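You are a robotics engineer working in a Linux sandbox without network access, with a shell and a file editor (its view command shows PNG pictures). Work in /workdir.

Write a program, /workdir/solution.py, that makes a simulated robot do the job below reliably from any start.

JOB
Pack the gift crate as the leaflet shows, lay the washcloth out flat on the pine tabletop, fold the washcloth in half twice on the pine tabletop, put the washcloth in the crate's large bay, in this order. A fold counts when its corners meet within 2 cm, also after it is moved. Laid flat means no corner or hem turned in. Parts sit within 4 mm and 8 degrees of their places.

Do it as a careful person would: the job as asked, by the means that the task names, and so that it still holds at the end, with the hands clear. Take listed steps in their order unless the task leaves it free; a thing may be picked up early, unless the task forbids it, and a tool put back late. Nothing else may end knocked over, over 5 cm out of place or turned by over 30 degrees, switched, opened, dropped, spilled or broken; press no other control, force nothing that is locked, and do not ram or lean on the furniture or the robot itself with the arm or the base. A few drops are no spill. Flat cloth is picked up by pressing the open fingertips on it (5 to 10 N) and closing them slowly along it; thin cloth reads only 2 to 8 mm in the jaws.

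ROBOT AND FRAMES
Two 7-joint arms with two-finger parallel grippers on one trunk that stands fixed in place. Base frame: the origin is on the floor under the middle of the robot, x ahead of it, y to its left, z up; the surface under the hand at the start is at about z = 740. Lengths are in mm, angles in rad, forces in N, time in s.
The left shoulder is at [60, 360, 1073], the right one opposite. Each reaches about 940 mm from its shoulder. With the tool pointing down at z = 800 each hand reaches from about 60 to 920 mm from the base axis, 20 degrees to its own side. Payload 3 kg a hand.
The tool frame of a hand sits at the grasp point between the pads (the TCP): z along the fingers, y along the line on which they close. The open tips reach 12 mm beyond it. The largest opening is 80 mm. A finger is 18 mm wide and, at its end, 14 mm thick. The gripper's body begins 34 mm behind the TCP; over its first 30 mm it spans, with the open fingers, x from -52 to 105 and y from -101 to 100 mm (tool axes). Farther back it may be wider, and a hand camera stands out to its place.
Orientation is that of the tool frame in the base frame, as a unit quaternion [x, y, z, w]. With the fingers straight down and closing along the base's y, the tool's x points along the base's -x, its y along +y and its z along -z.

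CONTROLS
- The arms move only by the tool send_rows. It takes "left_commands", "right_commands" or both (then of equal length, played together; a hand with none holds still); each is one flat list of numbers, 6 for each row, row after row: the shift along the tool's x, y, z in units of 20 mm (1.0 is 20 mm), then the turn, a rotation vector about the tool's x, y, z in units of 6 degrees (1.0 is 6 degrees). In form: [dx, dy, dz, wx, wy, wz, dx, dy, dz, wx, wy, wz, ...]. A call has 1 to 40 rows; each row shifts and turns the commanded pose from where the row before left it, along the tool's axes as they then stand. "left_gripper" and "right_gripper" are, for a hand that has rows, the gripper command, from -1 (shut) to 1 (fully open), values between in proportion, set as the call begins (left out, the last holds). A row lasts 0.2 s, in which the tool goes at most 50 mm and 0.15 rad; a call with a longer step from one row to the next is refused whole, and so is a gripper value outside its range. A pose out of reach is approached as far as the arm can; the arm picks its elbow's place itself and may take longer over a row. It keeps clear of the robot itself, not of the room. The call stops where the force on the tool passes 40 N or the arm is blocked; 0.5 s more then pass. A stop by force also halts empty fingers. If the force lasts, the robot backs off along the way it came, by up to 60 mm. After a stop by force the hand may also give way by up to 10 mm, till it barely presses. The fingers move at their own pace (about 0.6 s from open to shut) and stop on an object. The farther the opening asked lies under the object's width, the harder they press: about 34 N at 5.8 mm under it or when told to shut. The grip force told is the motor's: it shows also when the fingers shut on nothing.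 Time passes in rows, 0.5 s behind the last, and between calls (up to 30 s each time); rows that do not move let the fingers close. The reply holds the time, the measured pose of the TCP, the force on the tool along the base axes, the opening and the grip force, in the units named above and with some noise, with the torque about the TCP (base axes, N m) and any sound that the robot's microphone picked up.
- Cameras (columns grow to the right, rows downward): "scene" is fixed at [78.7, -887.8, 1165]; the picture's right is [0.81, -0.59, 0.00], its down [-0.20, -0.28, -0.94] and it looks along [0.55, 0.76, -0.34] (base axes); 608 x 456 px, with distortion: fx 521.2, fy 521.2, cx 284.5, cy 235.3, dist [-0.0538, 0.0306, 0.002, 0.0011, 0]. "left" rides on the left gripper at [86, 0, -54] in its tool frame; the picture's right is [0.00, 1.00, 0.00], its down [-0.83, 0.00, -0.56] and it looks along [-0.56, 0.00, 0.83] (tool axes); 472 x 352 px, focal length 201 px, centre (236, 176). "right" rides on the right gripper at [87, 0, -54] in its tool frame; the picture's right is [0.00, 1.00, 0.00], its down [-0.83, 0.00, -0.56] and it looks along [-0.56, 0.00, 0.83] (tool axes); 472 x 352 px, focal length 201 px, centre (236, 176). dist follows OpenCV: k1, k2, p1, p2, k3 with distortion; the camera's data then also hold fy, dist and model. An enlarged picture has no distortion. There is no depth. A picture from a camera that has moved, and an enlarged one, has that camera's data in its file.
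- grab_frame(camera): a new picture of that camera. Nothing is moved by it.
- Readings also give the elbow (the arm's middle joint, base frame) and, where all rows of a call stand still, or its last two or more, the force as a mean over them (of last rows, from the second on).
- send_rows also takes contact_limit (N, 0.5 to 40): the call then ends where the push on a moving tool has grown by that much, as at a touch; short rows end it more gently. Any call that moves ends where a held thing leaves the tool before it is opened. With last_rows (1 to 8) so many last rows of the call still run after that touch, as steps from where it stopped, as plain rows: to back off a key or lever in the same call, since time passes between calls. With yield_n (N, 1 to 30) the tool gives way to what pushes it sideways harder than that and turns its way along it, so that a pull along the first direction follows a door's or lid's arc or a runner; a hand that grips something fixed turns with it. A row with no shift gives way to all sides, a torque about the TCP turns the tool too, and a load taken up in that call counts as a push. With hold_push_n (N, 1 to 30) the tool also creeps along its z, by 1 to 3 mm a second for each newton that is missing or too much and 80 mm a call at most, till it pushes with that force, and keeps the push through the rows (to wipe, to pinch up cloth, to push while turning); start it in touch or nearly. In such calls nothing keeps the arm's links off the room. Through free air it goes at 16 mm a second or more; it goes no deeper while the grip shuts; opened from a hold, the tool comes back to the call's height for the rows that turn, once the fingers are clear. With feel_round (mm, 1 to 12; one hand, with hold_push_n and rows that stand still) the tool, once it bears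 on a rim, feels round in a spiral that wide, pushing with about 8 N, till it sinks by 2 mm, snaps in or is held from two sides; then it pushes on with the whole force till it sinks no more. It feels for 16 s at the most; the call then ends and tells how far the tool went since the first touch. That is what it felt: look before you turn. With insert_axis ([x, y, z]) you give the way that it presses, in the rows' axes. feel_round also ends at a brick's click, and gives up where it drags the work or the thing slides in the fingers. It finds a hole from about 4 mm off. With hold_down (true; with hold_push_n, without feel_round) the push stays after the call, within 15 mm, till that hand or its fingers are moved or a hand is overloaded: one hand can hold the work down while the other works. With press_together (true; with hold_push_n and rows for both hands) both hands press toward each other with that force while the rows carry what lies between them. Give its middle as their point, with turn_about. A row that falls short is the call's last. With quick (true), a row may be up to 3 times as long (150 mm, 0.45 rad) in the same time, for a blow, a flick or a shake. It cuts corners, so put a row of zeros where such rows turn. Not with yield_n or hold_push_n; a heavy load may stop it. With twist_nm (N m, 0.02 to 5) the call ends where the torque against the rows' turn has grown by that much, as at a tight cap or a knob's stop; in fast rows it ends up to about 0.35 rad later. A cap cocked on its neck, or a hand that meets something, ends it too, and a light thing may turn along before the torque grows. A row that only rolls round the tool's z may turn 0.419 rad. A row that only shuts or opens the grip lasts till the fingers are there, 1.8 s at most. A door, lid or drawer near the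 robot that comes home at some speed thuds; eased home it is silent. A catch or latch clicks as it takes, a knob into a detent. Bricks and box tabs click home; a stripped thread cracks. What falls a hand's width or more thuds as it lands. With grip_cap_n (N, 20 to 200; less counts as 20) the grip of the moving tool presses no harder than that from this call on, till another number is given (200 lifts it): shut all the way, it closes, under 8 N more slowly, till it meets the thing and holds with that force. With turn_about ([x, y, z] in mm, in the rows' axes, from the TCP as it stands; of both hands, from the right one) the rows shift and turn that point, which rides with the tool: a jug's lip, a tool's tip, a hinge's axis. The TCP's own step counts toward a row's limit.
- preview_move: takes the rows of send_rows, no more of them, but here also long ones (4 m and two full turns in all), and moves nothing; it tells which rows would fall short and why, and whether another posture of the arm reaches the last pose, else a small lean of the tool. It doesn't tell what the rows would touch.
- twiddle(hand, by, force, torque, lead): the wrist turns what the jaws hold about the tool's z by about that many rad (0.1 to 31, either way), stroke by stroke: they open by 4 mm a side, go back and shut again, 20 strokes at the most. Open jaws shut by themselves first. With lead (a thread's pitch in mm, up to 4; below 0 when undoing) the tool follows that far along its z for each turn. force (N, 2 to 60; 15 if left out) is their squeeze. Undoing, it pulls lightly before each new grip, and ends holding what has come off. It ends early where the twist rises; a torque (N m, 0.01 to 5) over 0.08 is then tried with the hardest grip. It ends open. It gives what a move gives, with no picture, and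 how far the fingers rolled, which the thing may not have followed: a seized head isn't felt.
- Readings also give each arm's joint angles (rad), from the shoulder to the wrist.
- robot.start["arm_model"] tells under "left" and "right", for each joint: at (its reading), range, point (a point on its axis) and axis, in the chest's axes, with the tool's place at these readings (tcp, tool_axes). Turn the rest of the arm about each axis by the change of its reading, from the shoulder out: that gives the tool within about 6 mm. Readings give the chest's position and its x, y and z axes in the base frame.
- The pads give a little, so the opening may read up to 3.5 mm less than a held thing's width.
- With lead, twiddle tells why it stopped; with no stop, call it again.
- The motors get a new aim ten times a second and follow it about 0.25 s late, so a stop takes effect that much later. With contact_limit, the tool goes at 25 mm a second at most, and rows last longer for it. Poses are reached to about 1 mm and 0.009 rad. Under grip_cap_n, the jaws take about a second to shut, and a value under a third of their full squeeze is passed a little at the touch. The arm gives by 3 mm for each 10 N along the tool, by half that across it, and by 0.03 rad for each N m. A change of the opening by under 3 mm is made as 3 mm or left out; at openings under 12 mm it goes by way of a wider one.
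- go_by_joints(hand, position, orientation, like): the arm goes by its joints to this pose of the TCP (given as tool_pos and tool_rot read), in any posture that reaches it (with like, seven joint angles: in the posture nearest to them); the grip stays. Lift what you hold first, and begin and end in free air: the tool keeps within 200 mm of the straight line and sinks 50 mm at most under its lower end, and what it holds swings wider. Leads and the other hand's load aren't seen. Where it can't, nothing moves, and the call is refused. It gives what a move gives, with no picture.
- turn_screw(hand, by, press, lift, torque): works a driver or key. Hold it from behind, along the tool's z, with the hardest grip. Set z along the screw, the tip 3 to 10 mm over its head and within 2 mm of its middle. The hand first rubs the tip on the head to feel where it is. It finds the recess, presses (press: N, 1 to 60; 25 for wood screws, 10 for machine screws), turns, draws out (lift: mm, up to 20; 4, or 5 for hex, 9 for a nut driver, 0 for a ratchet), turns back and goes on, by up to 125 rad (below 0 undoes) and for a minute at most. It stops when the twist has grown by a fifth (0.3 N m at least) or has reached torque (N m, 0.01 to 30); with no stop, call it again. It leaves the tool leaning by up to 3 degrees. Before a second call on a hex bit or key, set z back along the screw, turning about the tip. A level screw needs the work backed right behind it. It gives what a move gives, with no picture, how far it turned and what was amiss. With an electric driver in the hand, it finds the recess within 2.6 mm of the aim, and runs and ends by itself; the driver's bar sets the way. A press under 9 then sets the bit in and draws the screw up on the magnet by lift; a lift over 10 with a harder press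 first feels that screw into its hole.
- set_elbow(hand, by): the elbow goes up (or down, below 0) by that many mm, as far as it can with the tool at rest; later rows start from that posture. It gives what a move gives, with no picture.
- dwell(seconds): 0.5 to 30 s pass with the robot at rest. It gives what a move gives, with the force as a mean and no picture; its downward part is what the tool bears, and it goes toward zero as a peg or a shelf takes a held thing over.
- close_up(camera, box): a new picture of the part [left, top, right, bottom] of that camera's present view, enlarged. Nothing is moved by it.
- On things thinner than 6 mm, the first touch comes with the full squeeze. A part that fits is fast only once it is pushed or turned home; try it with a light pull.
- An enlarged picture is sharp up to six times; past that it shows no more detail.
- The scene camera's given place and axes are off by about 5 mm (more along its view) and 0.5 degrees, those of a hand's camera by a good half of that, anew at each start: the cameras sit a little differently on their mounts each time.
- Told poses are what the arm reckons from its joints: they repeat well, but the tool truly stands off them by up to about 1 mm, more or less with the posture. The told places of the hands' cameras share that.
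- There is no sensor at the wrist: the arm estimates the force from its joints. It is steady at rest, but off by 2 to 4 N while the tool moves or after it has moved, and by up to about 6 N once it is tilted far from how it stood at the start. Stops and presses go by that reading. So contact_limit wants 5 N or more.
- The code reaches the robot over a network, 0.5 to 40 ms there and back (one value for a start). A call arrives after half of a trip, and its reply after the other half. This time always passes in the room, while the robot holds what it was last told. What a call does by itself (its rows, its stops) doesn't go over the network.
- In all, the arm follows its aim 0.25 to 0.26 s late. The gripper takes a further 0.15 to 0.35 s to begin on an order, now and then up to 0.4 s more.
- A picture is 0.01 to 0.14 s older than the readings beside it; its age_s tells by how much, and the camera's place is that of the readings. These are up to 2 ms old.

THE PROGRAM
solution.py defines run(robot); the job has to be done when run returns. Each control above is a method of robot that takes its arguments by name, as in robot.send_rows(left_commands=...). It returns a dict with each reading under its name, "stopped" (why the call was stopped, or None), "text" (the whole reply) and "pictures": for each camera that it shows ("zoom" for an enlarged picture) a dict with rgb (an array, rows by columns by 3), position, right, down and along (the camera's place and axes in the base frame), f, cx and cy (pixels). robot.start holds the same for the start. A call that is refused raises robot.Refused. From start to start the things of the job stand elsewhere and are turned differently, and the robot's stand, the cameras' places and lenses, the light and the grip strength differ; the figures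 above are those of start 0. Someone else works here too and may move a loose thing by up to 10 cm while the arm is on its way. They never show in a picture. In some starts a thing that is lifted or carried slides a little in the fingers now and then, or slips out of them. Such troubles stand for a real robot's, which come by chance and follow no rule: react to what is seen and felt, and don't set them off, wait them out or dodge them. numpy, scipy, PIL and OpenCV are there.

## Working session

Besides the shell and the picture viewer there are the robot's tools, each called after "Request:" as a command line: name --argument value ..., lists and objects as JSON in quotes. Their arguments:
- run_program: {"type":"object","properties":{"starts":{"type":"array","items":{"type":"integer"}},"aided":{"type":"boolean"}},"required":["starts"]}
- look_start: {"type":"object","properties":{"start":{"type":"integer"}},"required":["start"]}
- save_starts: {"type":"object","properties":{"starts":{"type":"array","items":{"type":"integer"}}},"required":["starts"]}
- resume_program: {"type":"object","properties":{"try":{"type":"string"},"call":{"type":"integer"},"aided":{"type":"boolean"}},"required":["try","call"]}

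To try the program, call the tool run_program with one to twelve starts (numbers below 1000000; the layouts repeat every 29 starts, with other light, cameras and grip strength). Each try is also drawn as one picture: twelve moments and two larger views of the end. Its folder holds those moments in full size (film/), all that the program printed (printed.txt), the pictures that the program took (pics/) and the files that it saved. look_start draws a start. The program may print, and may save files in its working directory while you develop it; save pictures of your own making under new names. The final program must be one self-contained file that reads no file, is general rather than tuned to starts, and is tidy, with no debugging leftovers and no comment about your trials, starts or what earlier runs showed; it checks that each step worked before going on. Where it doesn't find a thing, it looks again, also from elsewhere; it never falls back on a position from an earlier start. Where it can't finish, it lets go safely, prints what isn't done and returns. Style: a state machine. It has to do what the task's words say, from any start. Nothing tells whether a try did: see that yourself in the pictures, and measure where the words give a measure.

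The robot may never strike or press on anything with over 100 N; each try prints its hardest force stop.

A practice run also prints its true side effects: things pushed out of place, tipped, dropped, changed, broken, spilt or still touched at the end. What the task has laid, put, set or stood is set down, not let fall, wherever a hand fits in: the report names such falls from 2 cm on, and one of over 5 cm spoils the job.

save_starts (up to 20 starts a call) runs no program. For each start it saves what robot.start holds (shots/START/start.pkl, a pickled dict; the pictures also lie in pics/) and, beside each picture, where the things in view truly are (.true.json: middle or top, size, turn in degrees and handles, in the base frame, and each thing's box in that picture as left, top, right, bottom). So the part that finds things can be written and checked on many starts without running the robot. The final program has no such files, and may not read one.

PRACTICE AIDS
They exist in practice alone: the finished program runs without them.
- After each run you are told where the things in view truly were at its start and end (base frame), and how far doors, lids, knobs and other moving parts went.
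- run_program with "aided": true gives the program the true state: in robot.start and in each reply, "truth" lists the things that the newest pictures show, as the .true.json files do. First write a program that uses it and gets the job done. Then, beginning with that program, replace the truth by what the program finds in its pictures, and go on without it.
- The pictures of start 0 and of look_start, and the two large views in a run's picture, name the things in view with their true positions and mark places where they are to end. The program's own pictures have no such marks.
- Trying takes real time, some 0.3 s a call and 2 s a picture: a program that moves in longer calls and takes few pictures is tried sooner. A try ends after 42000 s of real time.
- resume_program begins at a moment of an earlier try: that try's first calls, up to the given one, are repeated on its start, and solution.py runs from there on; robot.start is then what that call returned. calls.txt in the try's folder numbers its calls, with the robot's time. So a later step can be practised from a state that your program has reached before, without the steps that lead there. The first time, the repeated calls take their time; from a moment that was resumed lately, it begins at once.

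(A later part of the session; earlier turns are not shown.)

```bash
cd /workdir && cat src/e_scene.py src/f_pack.py src/i_job.py
```

```text
# ---------------------------------------------------------------- what is known of the table

class Scene:
    """What has been seen so far, and the moves that keep clear of it."""
    REST_POSES = {"left": Pose(at((450, 380), 320), 0, (-14, 0)), "right": Pose(at((420, -560), 300), 20)}

    def __init__(self, arms):
        self.arms, self.parts = arms, leaflet_parts()
        self.crate = Crate(self.parts)
        self.table = self.leaflet = self.rest = None
        self.white = {hand: np.zeros(3) for hand in HANDS}
        self.calibrated = set()

    def bodies(self, but=None):
        found = [body for body in (self.table, self.leaflet, self.rest) if body]
        if self.crate.spot is not None:
            found += self.crate.solids() + self.crate.contents()
        return found + [solid for part in self.parts if part is not but and not part.packed and part.spot is not None
                        for solid in part.solids(part.spot)]

    def screens(self, hand, but=None):
        """What may hide an edge from a hand's camera."""
        loose = [part for part in self.parts if part is not but and (part.packed or part.spot is not None)]
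        return [Gripper(self.arms.pose(hand), self.arms.gap(hand))] + [
            solid for part in loose for solid in part.solids(self.crate.spot_of(part.seat) if part.packed else part.spot)]

    def travel(self, hand, goal, load=(), **options):
        """Take a hand, and the points of its load, to a pose over everything that is in the way."""
        skin = np.vstack([Gripper(None, self.arms.gap(hand)).skin(), np.reshape(load, (-1, 3))])
        bodies = self.bodies(but=options.pop("but", None))
        way = route(self.arms.pose(hand), goal, skin, bodies) if bodies else [goal]
        stopped = self.arms.move({hand: way}, **options)
        if stopped:
            raise Trouble(f"the {hand} hand was stopped on its way: {stopped}")

    def park(self, hand):
        if np.linalg.norm(self.arms.pose(hand).pos - self.REST_POSES[hand].pos) > 20:
            self.travel(hand, self.REST_POSES[hand])

    def view_of(self, hand, points, turn, distance, pitch=0.0, aside=(0.0, 0.0)):
        """Go and take a picture of the points; `turn` is the hand's yaw from the direction of its arm."""
        target = np.mean(points, 0) + np.r_[aside, 0.0]
        yaw = bearing(target - SHOULDER[hand]) + (turn if hand == "right" else -turn)
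        self.travel(hand, viewing_pose(hand, target, yaw, distance, pitch), gap=80, rest=1)
        return self.arms.look(hand, points)

    def find_crate(self):
        """Look over the table from one place after another until the insert shows."""
        grid = Grid((330, -480), (960, 380), 2.0)
        self.park("left")
        for xy in ((620, -120), (690, -20), (540, -220), (690, -260), (540, 20)):
            self.travel("right", Pose(at(xy, 340)), gap=80)
            view = self.arms.look("right")
            spot = self.crate.find(view, grid)
            if spot is not None:
                self.crate.spot = spot
                return view
        raise Trouble("the crate is nowhere to be seen")

    def calibrate(self, hand):
        """Learn how the hand's camera sits on its mount, and what white looks like to it."""
        views, screens = [], []
        for turn, distance, aside in ((-30, 220, (-30, 50)), (0, 200, (0, -110)), (90, 220, (-110, 0)),
                                      (180, 200, (-20, 60)), (180, 220, (-30, -100))):
            aside = np.multiply(aside, (1, 1 if hand == "right" else -1))
            views.append(self.view_of(hand, self.crate.insert_hull(), turn, distance, aside=aside))
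            screens.append(self.screens(hand))
        spot, mount, share = self.crate.calibrate(views, screens)
        if share < 0.6:
            raise Trouble("the pictures of the crate do not agree")
        seam = placed(strokes([(98, -85, Crate.INSERT), (98, 85, Crate.INSERT)]), spot)
        insert = np.median([view.sample(seam, tones(view)).reshape(-1, 3) for view in views], (0, 1))
        self.white[hand] = insert * [0, 1, 1] + [0.0, -0.05, 0.1]       # the insert is a little warmer than white
        self.crate.spot, self.arms.mount[hand] = spot, mount
        self.calibrated.add(hand)

    def find_bounds(self, views):
        """The table's edges and the leaflet, from where the pine ends."""
        x, y = self.crate.spot[:2]
        views = views + [self.view_of("right", rectangle((x + 110, y + 20), (200, 200), TABLE_Z), 75, 320)]
        palettes = [colours(view, self.white["right"]) for view in views]

        def edge(low, high, axis, sign, colour="pine", slant=None):
            grid = Grid(low, high, 2.0)
            points = grid.level(0.0)
            if slant:
                points[..., 2] += (points[..., 0] - slant) / Leaflet.SLANT
            shown = mosaic(views, [np.ones_like(palette[colour]) for palette in palettes], points)
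            share = mosaic(views, [palette[colour] for palette in palettes], points).sum(1 - axis)
            seen = shown.sum(1 - axis) > 10
            places = np.moveaxis(grid.xy, axis, 0)[seen, 0, axis]
            place, rise = border(places, sign * share[seen] / shown.sum(1 - axis)[seen]) if seen.any() else (0, 0)
            if rise < 0.15:
                raise Trouble("an edge of the table or the leaflet does not show")
            return place

        near = edge((x - 350, y - 300), (x - 120, y + 400), 0, 1)
        right = edge((near + 20, y - 520), (near + 330, y - 200), 1, 1)
        left = edge((near + 20, y + 300), (near + 450, y + 650), 1, -1)
        foot = edge((x + 90, right + 50), (x + 330, right + 230), 0, -1)
        end = edge((foot + 25, right + 300), (foot + 70, right + 600), 1, -1, "white", foot)
        self.table, self.leaflet = Table(near, right, left), Leaflet(foot, end)

    def sight_left_edge(self):
        """Measure the table's left edge closely, since the fingers will work right beside it."""
        self.park("left")
        line = strokes([at((self.table.near + ahead, self.table.left), -2.0) for ahead in (20, 380)], 10.0)
        view = self.arms.look("left", line[:, 0], 20.0)
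        shift, _ = fit_outline([(view, tones(view), line)], lambda trial, _, own: own + (0, trial[0], 0), [0.0], (10, 4, 2), 10.0)
        self.table.left += shift[0]

    def sight_crate(self, hand, reach=4.0, load=()):
        """Measure the crate anew from where the hand is; returns whether it stands within `reach` of where it stood."""
        view = self.arms.look(hand, self.crate.insert_hull())
        spot, share = self.crate.measure(view, lambda part: self.screens(hand, but=part) + list(load), reach)
        if share > 0.45:
            self.crate.spot = spot
        return share > 0.45

    def floors(self, grid, part):
        """The heights at which a loose part may stand, each with where on the grid."""
        points = grid.level(0.0)
        own = own_frame(points, self.crate.spot)[..., :2]
        beside = self.table.holds(grid.xy) & (box_distance(own, Crate.HALF) > 5) & (self.leaflet.distance(points) > 0)
        if isinstance(part, Divider):
            return [(part.REST, beside), (Crate.INSERT + 3, box_distance(own - (96, 0), (45, 70)) < 0)]
        sunk = np.any([box_distance(own - middle, half, rounding) < 9 - min(part.half)
                       for middle, half, rounding in self.crate.pockets()], 0)
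        return [(0.0, beside), (Crate.FLOOR, box_distance(own - Crate.BAY, Crate.BAY_HALF) < -5), (part.seat[3], sunk),
                (Crate.INSERT, (box_distance(own - (98, 0), (60, 98)) < 0) & ~sunk)]

    def survey(self, beside=-245.0):
        """Two pictures of the table to one side of the crate, and the grid that they cover."""
        middle = self.crate.spot[:2] + (-20, beside)
        area = np.vstack([rectangle(middle, (215, 135), TABLE_Z + height) for height in (0, 50)])
        views = [self.view_of("right", area, 80 * (beside < 0), 340, -15, (aside, 0)) for aside in (60, -70)]
        return views, Grid(middle - (290, 200), middle + (290, 200), 2.0)

    def find_parts(self):
        """Look for the loose parts to the crate's right, in it and to its left, till all are found beyond doubt."""
        best = {part: (0.6, None) for part in self.parts if not part.packed}
        last = next(iter(best)).spot
        for beside in sorted((-245.0, 0.0, 240.0), key=lambda y: y if last is None else abs(self.crate.spot[1] + y - last[1])):
            views, grid = self.survey(beside)
            palettes = [colours(view, self.white["right"]) for view in views]
            for part in [part for part in best if best[part][0] < 1]:
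                far = 0.0 if part.spot is None else np.linalg.norm(grid.xy - part.spot[:2], axis=-1)
                for floor, allowed in self.floors(grid, part):
                    score, spot = part.find(views, palettes, grid, floor, allowed * (1 - 0.35 * ramp(far, 110, 150)))
                    if score > best[part][0]:
                        spot, share = part.measure(views, spot)
                        best[part] = max(best[part], (min(score, share / 0.3), spot), key=lambda found: found[0])
            if all(score >= 1 for score, _ in best.values()):
                break
        for part, (_, spot) in best.items():
            if spot is None:
                raise Trouble(f"the {part.name} is nowhere to be seen")
            part.spot = spot


# ---------------------------------------------------------------- packing the crate

class Packer:
    """The steps that bring one part after another to its seat."""
    GRIP_N = 30
    SEARCH = [np.zeros(2)] * 2 + [radius * heading(angle) for radius, step in ((1.3, 90), (2.5, 45))
                                  for angle in range(0, 360, step)]
    WAITING_PLACE = np.r_[Crate.BAY, 0.0, Crate.FLOOR]

    def __init__(self, scene):
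        self.scene, self.arms, self.crate = scene, scene.arms, scene.crate
        self.move = self.hold = None
        self.doubted = None     # the part for whose sake the crate was last looked for anew

    def next_part(self):
        return next((part for part in self.scene.parts if not part.packed), None)

    def plan(self):
        """Choose hand and grip; a part that no grip can both take and seat is stood in the large bay first."""
        part = self.next_part()
        bodies = self.scene.bodies(but=part)
        self.move = (Transfer.best(part, self.crate, part.seat, bodies)
                     or Transfer.best(part, self.crate, self.WAITING_PLACE, bodies))
        if not self.move:
            raise Trouble(f"no grip fits the {part.name}")
        self.scene.park(other(self.move.hand))

    def sight_part(self):
        """Measure the part anew from just above it."""
        part, hand = self.move.part, self.move.hand
        view = self.arms.look(hand, placed(part.hull(15.0), part.spot))
        spot, share = part.measure([view], part.spot, self.scene.screens(hand, but=part), (7.0, 4.0, 2.0, 1.2))
        moved = np.linalg.norm(spot[:2] - part.spot[:2]) + abs(spot[2] - part.spot[2]) / 3
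        if moved > 8 or share < 0.25 or part.shows_at(view, colours(view, self.scene.white[hand]), spot) < 0.25:
            raise Trouble(f"the {part.name} is not where it was")
        part.spot = spot

    def take_pose(self):
        part, yaw = self.move.part, self.move.take.yaw
        if len(part.yaws) > 1:
            yaw += wrap(part.spot[2] - yaw, 90)
        return grip_pose(part, part.spot, yaw, self.move.pitch)

    def pick(self):
        part, hand, arms = self.move.part, self.move.hand, self.arms
        above = self.take_pose().raised_to(part.spot[3] + part.height + 32)
        self.scene.travel(hand, above, gap=self.move.width + Transfer.TAKE_PLAY, rest=1)
        self.sight_part()
        if isinstance(part, Divider):
            self.scene.rest = Solid(np.r_[part.spot[:3], 0.0], (0, 0), (70, 20), 19.0)
        take = self.take_pose()
        if arms.move({hand: [take.raised_to(part.spot[3] + part.height + 20), take]}, step=5, contact_limit=9):
            raise Trouble(f"the fingers met something above the {part.name}")
        arms.wait(hand, gap=0, grip_cap_n=self.GRIP_N)
        self.hold = Hold(Hold.of(part.spot, take).rot, Hold.of(part.spot, arms.pose(hand)).pos * [1, 0, 1])
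        self.check_grip()

    def holding(self):
        return self.hold is not None and -4.5 < self.arms.gap(self.move.hand) - self.move.width < 3.0

    def check_grip(self):
        if not self.holding():
            raise Trouble(f"the {self.move.part.name} is not in the jaws")

    def held(self, points):
        """Points of the held part in the base frame."""
        return self.arms.pose(self.move.hand).place(self.hold.in_tool(points))

    def held_spot(self):
        foot, ahead = self.held([(0, 0, 0), (1, 0, 0)])
        return np.r_[foot[:2], bearing(ahead - foot), foot[2] - TABLE_Z]

    def pose_over(self, spot, height, like):
        """The pose near `like` that holds the part upright over the spot, with its foot at this height."""
        yaw = bearing((like.rot @ self.hold.rot)[:, 0])
        if len(self.move.part.yaws) > 1:
            yaw += wrap(spot[2] - yaw, 180)
        return self.hold.pose_for(np.r_[spot[:2], yaw, height], like.yaw)

    def seat_pose(self, height, offset=(0.0, 0.0)):
        return self.pose_over(self.crate.spot_of(self.move.seat + np.r_[offset, 0.0, 0.0]), height, self.move.leave)

    def carry_to(self, pose):
        part = self.move.part
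        self.scene.travel(self.move.hand, pose, self.hold.in_tool(part.hull()), but=part, step=30, rest=1)
        self.check_grip()

    def carry(self):
        part, hand = self.move.part, self.move.hand
        self.arms.move({hand: self.arms.pose(hand).shifted(UP * 22)}, step=11)
        self.check_grip()
        if isinstance(part, Divider):
            self.sight_divider()
        self.carry_to(self.seat_pose(Crate.RIM + 16))
        if not self.scene.sight_crate(hand, load=part.solids(self.held_spot())) and part is not self.doubted:
            self.doubted = part
            raise Trouble("the crate does not show where it was")

    def sight_divider(self):
        """Its slot leaves it a millimetre, so see how it sits in the jaws, with one end over the white insert."""
        part, hand = self.move.part, self.move.hand
        side = np.sign(self.hold.rot[0, 0])
        self.carry_to(self.seat_pose(Crate.RIM + 16, (64.0, 30.0 * np.sign(heading(self.move.leave.yaw)[1]))))
        view = self.arms.look(hand, self.held(rectangle((side * (part.half[0] - 6), 0), (18, 9), part.SHOULDER)))
        along, across = part.end_offset(view, self.held, side)
        turn = side * across / (part.half[0] - part.grip_aside)
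        self.hold = self.hold.slid((along, -side * part.grip_aside * turn, 0.0), np.degrees(turn))

    def lower(self, pose):
        """Feel down toward the pose; returns how high the part's foot then is."""
        self.arms.move({self.move.hand: pose}, step=3, contact_limit=8)
        return self.held_spot()[3]

    def insert(self):
        part, hand, seat = self.move.part, self.move.hand, self.move.seat
        hover = (part.mouth if seat is part.seat else seat[3]) + 12
        for offset in self.SEARCH:
            self.arms.move({hand: self.seat_pose(hover, offset)}, step=8)
            depth = self.lower(self.seat_pose(seat[3] - 6, offset))
            self.check_grip()
            if depth < seat[3] - 4:
                break       # nothing is under it
            if depth < seat[3] + (2 if seat is part.seat else 8):
                self.release()
                part.spot, part.packed = self.crate.spot_of(seat), seat is part.seat
                return
            if isinstance(part, Divider) and depth < Crate.INSERT - 5:
                break       # one end has caught and turned it in the jaws
            hover = depth + 12
        raise Trouble(f"the {part.name} does not go in")

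    def release(self):
        part, hand = self.move.part, self.move.hand
        self.arms.wait(hand, gap=max(self.move.width + Transfer.LEAVE_PLAY, 13.0))
        self.hold = None
        self.arms.move({hand: self.arms.pose(hand).shifted(UP * (part.height - part.grip_height + 32))}, step=15)

    def put_back(self):
        """Stand what the hand still holds where it was taken from, and lift the hand clear."""
        if self.move is None:
            return
        part, hand = self.move.part, self.move.hand
        try:
            if self.holding():
                self.carry_to(self.pose_over(part.spot, part.spot[3] + 30, self.move.take))
                self.lower(self.pose_over(part.spot, part.spot[3] - 8, self.move.take))
        finally:
            if self.hold is not None:
                if self.holding():
                    self.lower(self.arms.pose(hand).raised_to(part.grip_height - 4))
                part.spot = np.r_[self.held_spot()[:3], part.spot[3]]
                self.release()
            self.move = None

    def check_seats(self):
        """See that every packed part stands in its seat; one that does not counts as loose again."""
        scene = self.scene
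        scene.park("left")
        area = np.vstack([self.crate.insert_hull(), self.crate.insert_hull() + UP * 60])
        views = [scene.view_of("right", area, turn, 240) for turn in (170, 20)]
        scene.sight_crate("right", 7.0)
        palettes = [colours(view, scene.white["right"]) for view in views]
        for part in scene.parts:
            seat = self.crate.spot_of(part.seat)
            part.packed = max(part.shows_at(view, palette, seat) for view, palette in zip(views, palettes)) > 0.3
        if self.next_part():
            raise Trouble(f"the {self.next_part().name} is not in its seat")


# ---------------------------------------------------------------- the state machine

class Job:
    """Each state is a method that returns the next state. Trouble in one leads to its recovery, a few times at most."""

    def __init__(self, robot):
        self.robot, self.arms = robot, Arms(robot)
        self.scene = Scene(self.arms)
        self.packer, self.folder = Packer(self.scene), Folder(self.scene)
        self.shape = None       # the washcloth as last seen
        self.undone = ["pack the crate", "lay the washcloth flat", "fold it once", "fold it twice", "put it in the bay"]

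    def run(self):
        recovery = {
            self.find_crate: (self.find_crate, 3), self.find_parts: (self.find_crate, 2),
            self.pick: (self.put_back, 12), self.carry: (self.put_back, 12), self.insert: (self.put_back, 10),
            self.put_back: (self.find_crate, 3), self.check_crate: (self.find_crate, 3),
        }
        troubles, state = collections.Counter(), self.find_crate
        while state:
            try:
                state = state()
            except (Trouble, self.robot.Refused) as trouble:
                print(f"{state.__name__}: {trouble}")
                troubles[state] += 1
                fallback, most = recovery.get(state, (self.free_hands, 3))
                state = None if state == self.finish else fallback if troubles[state] <= most else self.finish
        print("Not done: " + ", ".join(self.undone) if self.undone else "The job is done.")

    def done(self, step):
        self.undone = [other_step for other_step in self.undone if other_step != step]

    def find_crate(self):
        scene = self.scene
        views = [scene.find_crate(), self.arms.look("left")]
        if scene.table is None:
            scene.calibrate("right")
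            scene.find_bounds(views + scene.survey()[0])
        else:
            scene.view_of("right", scene.crate.insert_hull(), 0, 220)
            if not scene.sight_crate("right", 7.0):
                raise Trouble("the crate does not show clearly")
        if "left" not in scene.calibrated:
            scene.park("right")
            scene.calibrate("left")
            scene.sight_left_edge()
        return self.find_parts

    def find_parts(self):
        self.scene.find_parts()
        return self.pick

    def pick(self):
        self.packer.plan()
        self.packer.pick()
        return self.carry

    def carry(self):
        self.packer.carry()
        return self.insert

    def insert(self):
        self.packer.insert()
        return self.pick if self.packer.next_part() else self.check_crate

    def put_back(self):
        self.packer.put_back()
        return self.find_crate

    def check_crate(self):
        self.packer.check_seats()
        self.done("pack the crate")
        self.scene.park("right")
        return self.spread

    def spread(self):
        self.folder.spread(self.folder.survey())
        self.shape = self.folder.smooth()
        if not self.shape.is_flat():
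            raise Trouble("the washcloth does not lie flat")
        self.done("lay the washcloth flat")
        return self.fold_once

    def fold_once(self):
        self.folder.fold_once(self.shape)
        self.shape = self.folder.survey(6.0)
        self.done("fold it once")
        return self.fold_twice

    def fold_twice(self):
        self.folder.fold_twice(self.shape)
        self.shape = self.folder.survey(15.0)
        self.done("fold it twice")
        return self.stow

    def stow(self):
        self.folder.stow(self.shape)
        self.shape = self.folder.in_bay()
        self.done("put it in the bay")
        return self.finish

    def free_hands(self):
        self.folder.let_go()
        self.shape = self.folder.survey()
        if self.shape.is_flat():
            return self.fold_once
        return self.spread if "fold it once" in self.undone else self.finish

    def finish(self):
        for hand in HANDS:
            self.scene.park(hand)


def run(robot):
    Job(robot).run()
```

```bash
cd /workdir && cat src/g_shape.py src/h_cloth.py
```

```text
# ---------------------------------------------------------------- seeing the washcloth

SIDE = 297.0        # of the washcloth


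def fit_line(points):
    """A point on the line through the points, its direction from the first to the last, and their scatter."""
    middle = points.mean(0)
    _, spread, axes = np.linalg.svd(points - middle, full_matrices=False)
    return middle, axes[0] * np.sign(axes[0] @ (points[-1] - points[0]) or 1.0), spread[1] / np.sqrt(len(points))


def crossing(a, b):
    return a[0] + a[1] * np.linalg.lstsq(np.column_stack([a[1], -b[1]]), b[0] - a[0], rcond=None)[0][0]


class Corner:
    """A tip of the outline. `flaw` is small for a corner of the cloth that lies free, large for the end of a crease."""

    def __init__(self, shape, index, arm=34):
        before, after = (fit_line(shape.line.take(index + side * np.arange(5, arm), 0, mode="wrap")) for side in (-1, 1))
        self.angle = (bearing(before[1]) - bearing(after[1])) % 360
        self.inward = bearing(after[1]) + self.angle / 2
        blunt = np.linalg.norm(shape.line - crossing(before, after), axis=1).min()
        self.tip = crossing(before, after) if blunt < 5 else shape.line[index]
        fan = self.tip + np.arange(14, 40, 2.0)[:, None, None] * heading(self.inward + np.linspace(-25, 25, 9)).T
        uneven = shape.grid.read(shape.shade, fan).std()
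        self.flaw = abs(self.angle - 90) / 15 + (before[2] + after[2]) / 0.8 + blunt / 2 + uneven / 0.03


class Shape:
    """The washcloth's outline on the table, counter-clockwise in steps of a millimetre."""

    def __init__(self, view, white, grid, height=3.0):
        points = grid.level(height)
        purple = view.sample(points, colours(view, white)["purple"]) * view.shows(points)
        labels, count = ndimage.label(ndimage.gaussian_filter(purple, 1.0) > 0.5)
        sizes = np.bincount(labels.ravel())[1:] * grid.step ** 2
        if not count or sizes.max() < 0.05 * SIDE ** 2:
            raise Trouble("the washcloth is not to be seen")
        mask = ndimage.binary_fill_holes(labels == 1 + np.argmax(sizes))
        self.grid, self.shade = grid, view.sample(points, tones(view, 1.5)[..., 0])
        self.area, self.middle = mask.sum() * grid.step ** 2, grid.xy[mask].mean(0)
        line = grid.to_table(cv2.findContours(np.uint8(mask), cv2.RETR_EXTERNAL, cv2.CHAIN_APPROX_NONE)[0][0][:, 0])
        line = ndimage.gaussian_filter1d(line, 1.5, axis=0, mode="wrap")
        run = np.r_[0.0, np.cumsum(np.linalg.norm(np.diff(line, axis=0), axis=1))]
        self.line = np.column_stack([np.interp(np.arange(run[-1]), run, column) for column in line.T])

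    def corners(self):
        """The tips of the outline, in its order."""
        bulge = np.roll(self.line, -14, 0) - self.line, np.roll(self.line, 14, 0) - self.line
        angle = np.degrees(np.arctan2(bulge[1][:, 1], bulge[1][:, 0]) - np.arctan2(bulge[0][:, 1], bulge[0][:, 0])) % 360
        tips = (angle < 140) & (angle == ndimage.minimum_filter1d(angle, 51, mode="wrap"))
        return [Corner(self, index) for index in np.flatnonzero(tips)]

    def quad(self):
        """The four corners of straight sides laid along the outline: near right, far right, far left, near left."""
        box = cv2.boxPoints(cv2.minAreaRect(np.float32(self.line))).astype(float)
        box = box[np.argsort([bearing(corner - box.mean(0)) for corner in box])]
        sides = []
        for a, b in zip(box, np.roll(box, -1, 0)):
            marks = np.linspace(a, b, 50)[6:-6]
            sides.append(fit_line(self.line[np.linalg.norm(self.line - marks[:, None], axis=2).argmin(1)]))
        return np.array([crossing(sides[k - 1], sides[k]) for k in range(4)])

    def misses(self, points):
        """How far the points lie from the outline."""
        return np.linalg.norm(self.line - np.asarray(points)[:, None], axis=2).min(1)

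    def corner_near(self, xy):
        return min(self.corners(), key=lambda corner: np.linalg.norm(corner.tip - xy), default=None)

    def tips(self):
        """The corners of the quad, each moved onto the outline's own tip if there is one close by."""
        found = [(xy, self.corner_near(xy)) for xy in self.quad()]
        return np.array([corner.tip if corner and np.linalg.norm(corner.tip - xy) < 16 else xy for xy, corner in found])

    def sides(self):
        """The lengths of the right, far, left and near side."""
        return np.linalg.norm(np.roll(self.quad(), -1, 0) - self.quad(), axis=1)

    def is_open(self):
        """Whether all four corners are out, though there may still be a ridge."""
        return self.area > 0.8 * SIDE ** 2 and self.misses(self.quad()).max() < 17

    def is_flat(self):
        square = all(abs(self.corner_near(xy).angle - 90) < 25 for xy in self.quad()) if self.corners() else False
        return square and self.area > 0.93 * SIDE ** 2 and self.sides().min() > 0.935 * SIDE and self.misses(self.quad()).max() < 12

    def hem(self):
        """The two tips most likely to be the ends of one hem, for the right hand and the left.

        Little cloth lies beyond the line between such tips. A hem that faces away from the robot is best, with the
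        right hand's end the outermost on that side.
        """
        def cost(pair):
            right, left = pair
            span, facing = np.linalg.norm(left.tip - right.tip), bearing(left.tip - right.tip) - 90
            beyond = np.max((self.line - right.tip) @ heading(facing))
            return (min(right.flaw, 7.0) + min(left.flaw, 7.0) + beyond / 20 + abs(wrap(facing)) / 60
                    + min(right.tip[1] - self.line[:, 1].min(), 40.0) / 10 + 20 * (not 130 < span < SIDE + 20))

        pairs = list(itertools.permutations(self.corners(), 2))
        if not pairs:
            raise Trouble("no two corners of the washcloth show")
        return min(pairs, key=cost)


# ---------------------------------------------------------------- handling the washcloth

class Cloth:
    """The ways of looking at the washcloth, pushing it about and taking hold of it."""
    LEANS = sorted(itertools.product(range(-45, 46, 5), repeat=2), key=np.linalg.norm)
    SIGNS = {"right": -1, "left": 1}
    OVERHANG = 31.0     # beyond the table's left edge, for a grip on its two faces

    def __init__(self, scene):
        self.scene, self.arms, self.crate = scene, scene.arms, scene.crate
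        skin = Gripper(None, 60).skin()
        self.body = skin[skin[:, 2] <= -34]

    @property
    def table(self):
        return self.scene.table

    def room(self, pose):
        return clearance(pose.place(self.body), self.scene.bodies()).min()

    def stance(self, hand, xy, height, yaw, level=False):
        """The most upright pose in reach that keeps the hand's body clear, or None; `level` keeps both tips as high."""
        poses = (Pose(at(xy, height), yaw, heading(yaw) * pitch + heading(yaw + 90) * roll)
                 for pitch, roll in self.LEANS if not (level and roll))
        return next((pose for pose in poses if reach_left(hand, pose) >= 0 and self.room(pose) > 7), None)

    def lead(self, paths, **options):
        """Move the hands along their paths, all the way."""
        if any(pose is None for path in paths.values() for pose in path):
            raise Trouble("the washcloth is out of reach")
        stopped = self.arms.move(paths, **options)
        if stopped:
            raise Trouble(f"a move with the washcloth fell short: {stopped}")

    def approach(self, poses, gap):
        """Bring the hands over everything and down to these poses."""
        def way(hand, pose):
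            now, high = self.arms.pose(hand), 150.0 if hand == "right" else 110.0
            return [now.raised_to(max(high, now.pos[2] - TABLE_Z)), pose.raised_to(high), pose.shifted(UP * 25), pose]

        self.lead({hand: way(hand, pose) if pose else [None] for hand, pose in poses.items()}, step=[46, 46, 46, 20], gap=gap)

    def look_from(self, xy, height):
        """Put the left hand's camera straight above the place."""
        now, pose = self.arms.pose("left"), Pose(at(xy, height), 0, (-14, 0))
        pose = pose.shifted(-(pose.rot @ CAMERA)[:2])
        pose = leaned_to_reach("left", pose.shifted((max(0.0, 420 - pose.pos[0]), 0)))
        self.lead({"left": [now.raised_to(max(130.0, now.pos[2] - TABLE_Z)), pose]}, gap=80, rest=1)

    def outline(self, low, high, height=3.0):
        view = self.arms.look("left", rectangle((low + high) / 2, (high - low) / 2, TABLE_Z + height))
        return Shape(view, self.scene.white["left"], Grid(low, high, np.max(high - low) / 450), height)

    def survey(self, height=3.0):
        """Find the washcloth, from more than one place if need be, and take its outline from above."""
        table, trouble = self.table, None
        grid = Grid((table.near - 80, table.right), (table.near + 620, table.left + 80), 2.0)
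        for ahead, aside in ((140, 200), (300, 200), (140, 480)):
            self.look_from((table.near + ahead, table.left - aside), 320)
            try:
                line = Shape(self.arms.look("left"), self.scene.white["left"], grid, height).line
                return self.outline(line.min(0) - 25, line.max(0) + 25, height)
            except Trouble as unseen:
                trouble = unseen
        raise trouble

    def corner_at(self, xy, height):
        """Measure a corner that is about here from straight above."""
        self.look_from(xy, 190)
        corner = self.outline(np.subtract(xy, 110), np.add(xy, 110), height).corner_near(xy)
        if corner is None or np.linalg.norm(corner.tip - xy) > 40:
            raise Trouble("the washcloth's corner is not where it should be")
        return corner.tip

    def slide(self, start, end, yaw=0.0, turn=0.0, gap=80, height=21.0):
        """Press on the cloth with the left fingertips and slide it over the table."""
        pose = self.stance("left", start, height, yaw, level=True) or Pose(at(start, height), yaw)
        self.approach({"left": pose}, gap)
        self.arms.wait("left", 4, hold_push_n=5)
        pose = self.arms.pose("left")
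        self.lead({"left": [Pose(np.r_[end, pose.pos[2]], yaw + turn, heading(yaw + turn) * (pose.lean @ heading(yaw)))]},
                  step=14, hold_push_n=5)

    def pinch(self, poses, gap, push):
        """Press the open fingertips down and close them on the cloth."""
        self.approach(poses, gap)
        self.arms.wait(list(poses), 4, hold_push_n=push)
        self.arms.wait(list(poses), hold_push_n=push, gap=0, grip_cap_n=200)
        self.check_hold(poses)

    def check_hold(self, hands, least=1.0):
        for hand in hands:
            if not least < self.arms.gap(hand) < 16:
                raise Trouble(f"the {hand} hand has no proper hold of the washcloth")

    def grip_faces(self, x, layers):
        """Take what hangs over the table's left edge between the left jaws, one above and one below."""
        grip = Pose(at((x, self.table.left + TIP + 5), 2.0 * layers), 0, (0, -90))
        beside = grip.shifted((0, 34))
        while reach_left("left", beside) < 0 and beside.pos[0] > x - 100:
            beside = beside.shifted((-10, 0))
        over = Pose(beside.pos + (0, -10, 150), 0, (0, -45))
        self.lead({"left": [over, beside.shifted(UP * 60), beside, grip.shifted((0, 10))]}, step=[46, 46, 30, 20], gap=80)
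        if self.arms.move({"left": grip}, step=5, contact_limit=9):
            self.arms.move({"left": self.arms.pose("left").shifted((0, 5))})
        self.arms.wait("left", gap=0, grip_cap_n=200)
        self.check_hold(["left"], 2.5 * layers - 1.3)

    def let_go(self):
        """Lower what the hands still hold onto the table, open them and take them clear."""
        holding = [hand for hand in HANDS if 1 < self.arms.gap(hand) < 16 and self.arms.pose(hand).pos[2] > TABLE_Z + 70]
        if holding:
            middle = np.mean([self.arms.pose(hand).pos[1] for hand in holding])
            over = {hand: self.arms.pose(hand).shifted((0, self.table.left - 200 - middle)) for hand in holding}
            ahead = max(self.table.near + 170, 560.0)
            self.arms.move({hand: [pose.raised_to(max(250.0, pose.pos[2] - TABLE_Z)),
                                   self.stance(hand, (ahead, pose.pos[1]), 55, pose.yaw) or pose.raised_to(150)]
                            for hand, pose in over.items()}, step=25)
        self.arms.wait(HANDS, 2, gap=60)
        poses = {hand: self.arms.pose(hand) for hand in HANDS}
        back = {hand: pose.shifted(-30 * pose.rot[:, 2]) for hand, pose in poses.items()}
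        self.arms.move({hand: [pose, pose.raised_to(max(160.0, pose.pos[2] - TABLE_Z))] for hand, pose in back.items()})
        self.scene.park("right")


class Folder(Cloth):
    """The steps that lay the washcloth flat, fold it twice and put it in the bay."""
    INSET = 28.0        # from a corner's tip to the pinch
    GRIP_FROM_CORNER = 60.0
    CREASE_SHIFT = 4.75, -0.75      # of the first fold's right and left end; evens out how the layers creep later
    FLIP_SHIFT = -6.0
    FLIP = ((122, 45, -75), (90, 92, -50), (50, 118, -25), (0, 128, 0), (-75, 100, 25), (-122, 55, 30), (-136, 35, 30))
    STOW = ((-115, 195, -45), (-110, 160, -45), (-50, 120, -45), (5, 95, -45), (30, 72, -45), (42, 57, -45))

    def crate_side(self):
        return placed(rectangle((0, 0), Crate.HALF, 0.0), self.crate.spot)[:, 1].max()

    def lane(self):
        """The line along which both hands lay the cloth down: as far from the crate as the right hand's reach allows."""
        far = max(self.table.near, 370) + SIDE
        lanes = self.table.left - np.arange(175.0, 206.0, 10.0)
        return next((y for y in lanes if self.stance("right", (far, y - 120), 25, 90)), lanes[-1])

    def abreast(self, stops, lane, span, yaws):
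        """Paths for the two hands, side by side through the stops (x, height)."""
        return {hand: [self.stance(hand, (x, lane + sign * span / 2), height, yaws[hand]) for x, height in stops]
                for hand, sign in self.SIGNS.items()}

    def farthest(self, x, y, height, yaw):
        """The largest x up to the given one that the right hand reaches."""
        return next((x - back for back in range(0, 200, 10) if self.stance("right", (x - back, y), height, yaw)), x)

    def release_both(self, gap, sweep):
        self.arms.wait(HANDS, 2, gap=gap)
        poses = {hand: leaned_to_reach(hand, self.arms.pose(hand).shifted(sweep), 20) for hand in HANDS}
        self.arms.move({hand: [pose, pose.raised_to(160)] for hand, pose in poses.items()}, step=[15, 40])
        self.scene.park("right")

    def corner_grip(self, hand, corner):
        """The pose that straddles a corner, and the yaw with which the hand then lays it down as a far corner."""
        liked, low_high = (100, -150)[hand == "left"], yaw_range(hand, corner.tip)
        for yaw in sorted(allowed_yaws(hand, corner.tip, corner.inward, 180), key=lambda yaw: abs(yaw - liked)):
            pose = self.stance(hand, corner.tip + self.INSET * heading(corner.inward), 18, yaw, level=True)
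            last = yaw + wrap(-135 * self.SIGNS[hand] - corner.inward)
            if pose and low_high[0] < last < low_high[1]:
                return pose, last
        return None, None

    def offer_hem(self, shape):
        """Choose a hem and arrange it so that each hand can take one end; returns the ends."""
        right, left = shape.hem()
        facing = wrap(bearing(left.tip - right.tip) - 90)
        while abs(facing + 30) > 70:
            turn = np.clip(-facing, -100, 100)
            self.slide(shape.middle, (self.table.near + 200, self.table.left - 180), -turn / 2 - 45, turn)
            shape, facing = self.survey(), facing + turn
            right, left = shape.hem()
        if np.linalg.norm(left.tip - right.tip) < 0.9 * SIDE or self.corner_grip("right", right)[0] is None:
            handy = max(self.table.near + 50, 400), self.crate_side() + 76
            yaw = min(allowed_yaws("left", right.tip, right.inward, 180), key=lambda yaw: abs(yaw + 60))
            self.slide(right.tip + 26 * heading(right.inward), handy, yaw, -115 - yaw, gap=4)
            shape = self.survey()
            right = shape.corner_near(handy + self.INSET * heading(-115))
            left = min(shape.corners(), key=lambda corner: np.linalg.norm(corner.tip - left.tip) / 40 + corner.flaw)
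        return right, left

    def spread(self, shape):
        """Lift the cloth by one hem till it hangs free, and lay it down moving away from the robot."""
        right, left = self.offer_hem(shape)
        (right_pose, right_yaw), (left_pose, left_yaw) = self.corner_grip("right", right), self.corner_grip("left", left)
        self.pinch({"left": left_pose}, 66, 5)
        self.arms.move({"left": Pose(left_pose.pos + UP * 30, left_pose.yaw, left_pose.lean + (0, -20))})
        self.pinch({"right": right_pose}, 64, 5)
        yaws, lane, near = {"right": right_yaw, "left": left_yaw}, self.lane(), self.table.near
        slack = self.abreast([(max(near + 60, 420), 335)], lane, SIDE - 70, yaws)
        self.lead({hand: [self.arms.pose(hand).raised_to(130)] + slack[hand] for hand in HANDS}, step=36)
        self.arms.move({hand: slack[hand][0].shifted((0, 12.5 * sign)) for hand, sign in self.SIGNS.items()},
                       step=4, contact_limit=8)
        self.check_hold(HANDS)
        span = np.linalg.norm(self.arms.pose("left").pos - self.arms.pose("right").pos) - 4
        end = self.farthest(max(near, 370) + SIDE, lane - span / 2, 52, right_yaw)
        begin = max(end - 330, near - 60, 360)
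        stops = (begin, 325), (begin, 300), (begin + 40, 230), (end - 90, 75), (end - 20, 62), (end, 52)
        self.lead(self.abreast(stops, lane, span, yaws), step=[35, 10, 25, 25, 22, 15])
        self.release_both(80, (10, 0, 25))

    def smooth(self):
        """Draw the cloth out by its far hem till it lies flat and wholly on the table; returns its outline."""
        shape = self.survey()
        for _ in range(3):
            if shape.area < 0.6 * SIDE ** 2:
                break
            far = shape.quad()[1:3].mean(0)
            ahead = max(25.0, self.table.near + 20 + SIDE - far[0])
            aside = np.clip(0.0, self.crate_side() + 12 - shape.line[:, 1].min(), self.table.left - 8 - shape.line[:, 1].max())
            self.slide(far - (45, 0), far + (ahead - 45, aside))
            shape = self.survey()
            if shape.is_flat() and self.table.holds(shape.line).all() or not shape.is_open():
                break
        return shape

    def fold_once(self, shape):
        """Lift the flat cloth by the ends of its middle line, so that the halves hang together, and lay it down."""
        tips, near = shape.tips(), self.table.near
        halves = np.linalg.norm(tips[[1, 2]] - tips[[0, 3]], axis=1) / 2 + self.CREASE_SHIFT
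        for _ in range(3):
            ends = [tips[far] + unit(tips[close] - tips[far]) * half for (close, far), half in zip(((0, 1), (3, 2)), halves)]
            across = unit(ends[1] - ends[0])
            places = {"right": ends[0] + 36 * across, "left": ends[1] - 36 * across}
            yaws = {"right": bearing(across), "left": bearing(across) - 180}
            back = next((back for back in range(0, 140, 10)
                         if self.stance("right", places["right"] - (back, 0), 20, yaws["right"], level=True)), 140)
            if not back:
                break
            start = tips[[0, 3]].mean(0) + (max(45, near + back + 25 - tips[0, 0]), 0)
            self.slide(start, start - (back + 5, 0))
            tips = self.survey().tips()
        self.pinch({hand: self.stance(hand, places[hand], 20, yaws[hand], level=True) for hand in HANDS}, 46, 7)
        lane, span, yaws = self.lane(), np.linalg.norm(places["left"] - places["right"]), {"right": 90, "left": -90}
        end = self.farthest(max(near + 175, 590), lane - span / 2, self.RELEASE[0], 90)
        begin = max(end - 230, near - 40, 365)
        graze = (145, 118) if begin > near - 30 else (115, 95)
        stops = (begin, 165), (begin + 10, graze[0]), (begin + 90, graze[1]), (end - 35, max(48, self.RELEASE[0] + 6)), (end, self.RELEASE[0])
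        paths = self.abreast(stops, lane, span, yaws)
        self.lead({hand: [self.arms.pose(hand).raised_to(150), paths[hand][0]] for hand in HANDS}, step=22, rest=3)
        self.lead({hand: paths[hand][1:] for hand in HANDS}, step=18)
        self.release_both(*self.RELEASE[1:])

    RELEASE = 34, 40, (45, 0, 4)

    def fold_twice(self, shape):
        """Take the strip's left end by its faces and turn it over onto the right end."""
        right, _, _, left = shape.tips()
        edge, half = self.table.left + self.OVERHANG, np.linalg.norm(left - right) / 2
        x = np.clip(left[0], max(self.table.near + 18, 410), max(self.table.near + 18, 470))
        for _ in range(3):
            skew = bearing(left - right) - 90
            self.slide(left + 65 * heading(skew) - 80 * heading(skew + 90), (x + 65, edge - 80), skew - 90, -skew, 60, 26)
            right, left = self.corner_at((x, edge - 2 * half), 6.0), self.corner_at((x, edge), 0.0)
            if abs(left[1] - edge) < 8 and abs(left[0] - right[0]) < 15:
                break
        x = left[0] + self.GRIP_FROM_CORNER
        self.grip_faces(x, 2)
        shares = np.minimum(np.arange(len(self.FLIP)) / 5, 1)
        path = [Pose(at((x + (right[0] - left[0] + self.FLIP_SHIFT) * share, right[1] + SIDE / 2 + aside), height), 0, (0, lean))
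                for share, (aside, height, lean) in zip(shares, self.FLIP)]
        self.lead({"left": [self.cleared(pose) for pose in path]}, step=20)
        self.arms.wait("left", gap=30)
        pose = self.arms.pose("left")
        self.arms.move({"left": [self.cleared(pose.shifted((0, -25, 12))), Pose(pose.pos + (0, -25, 130))]}, step=[10, 40])

    def cleared(self, pose):
        """The pose, raised as far as the hand's body needs to pass the crate."""
        bodies = self.crate.solids() + self.crate.contents()
        while clearance(pose.place(self.body), bodies).min() < 2:
            pose = pose.shifted(UP * 3)
        return pose

    def stow(self, shape):
        """Turn the packet's open side over the table's edge, take it there, and draw it over the crate's wall into the bay."""
        quad, edge = shape.quad(), self.table.left + self.OVERHANG
        skew = bearing(quad[3] - quad[0]) - 90
        x, half = max(quad[0, 0], self.table.near + 28), SIDE / 4
        start = quad[0] + half * (heading(skew) + heading(skew + 90))
        self.slide(start, (x + half, edge - half), skew, -90 - skew, 50, 36)
        corner = self.corner_at((x, edge), 8.0)
        if abs(corner[1] - edge) > 7:
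            self.slide(corner + (half, -half), (corner[0] + half, edge - half), -90, 0, 50, 36)
            corner = self.corner_at((corner[0], edge), 8.0)
        x = corner[0] + self.GRIP_FROM_CORNER
        self.grip_faces(x, 4)
        rise = [Pose(at((x, self.table.left + aside), height), 0, (0, lean))
                for aside, height, lean in ((10, 60, -85), (-20, 130, -75), (-100, 195, -70))]
        yaw, along = self.crate.spot[2], Crate.BAY[0] + self.GRIP_FROM_CORNER - half
        path = [Pose(placed((along, aside, height), self.crate.spot), yaw, heading(yaw + 90) * lean)
                for aside, height, lean in self.STOW]
        self.lead({"left": rise + path[:1]}, step=25, rest=3)
        self.lead({"left": path[1:]}, step=16)
        self.arms.wait("left", gap=30)
        pose, aside = self.arms.pose("left"), np.r_[heading(yaw + 90), 0]
        self.arms.move({"left": [pose.shifted(20 * aside + 14 * UP), pose.shifted(35 * aside + 45 * UP),
                                 Pose(pose.pos + 35 * aside + 130 * UP, 0, (-14, 0))]}, step=[10, 15, 40])

    def in_bay(self):
        """The outline of the cloth in the bay, in the crate's frame."""
        bay = placed(np.r_[Crate.BAY, 0.0], self.crate.spot)[:2]
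        self.look_from(bay, 260)
        return self.outline(bay - 170, bay + 170, 22.0)
```

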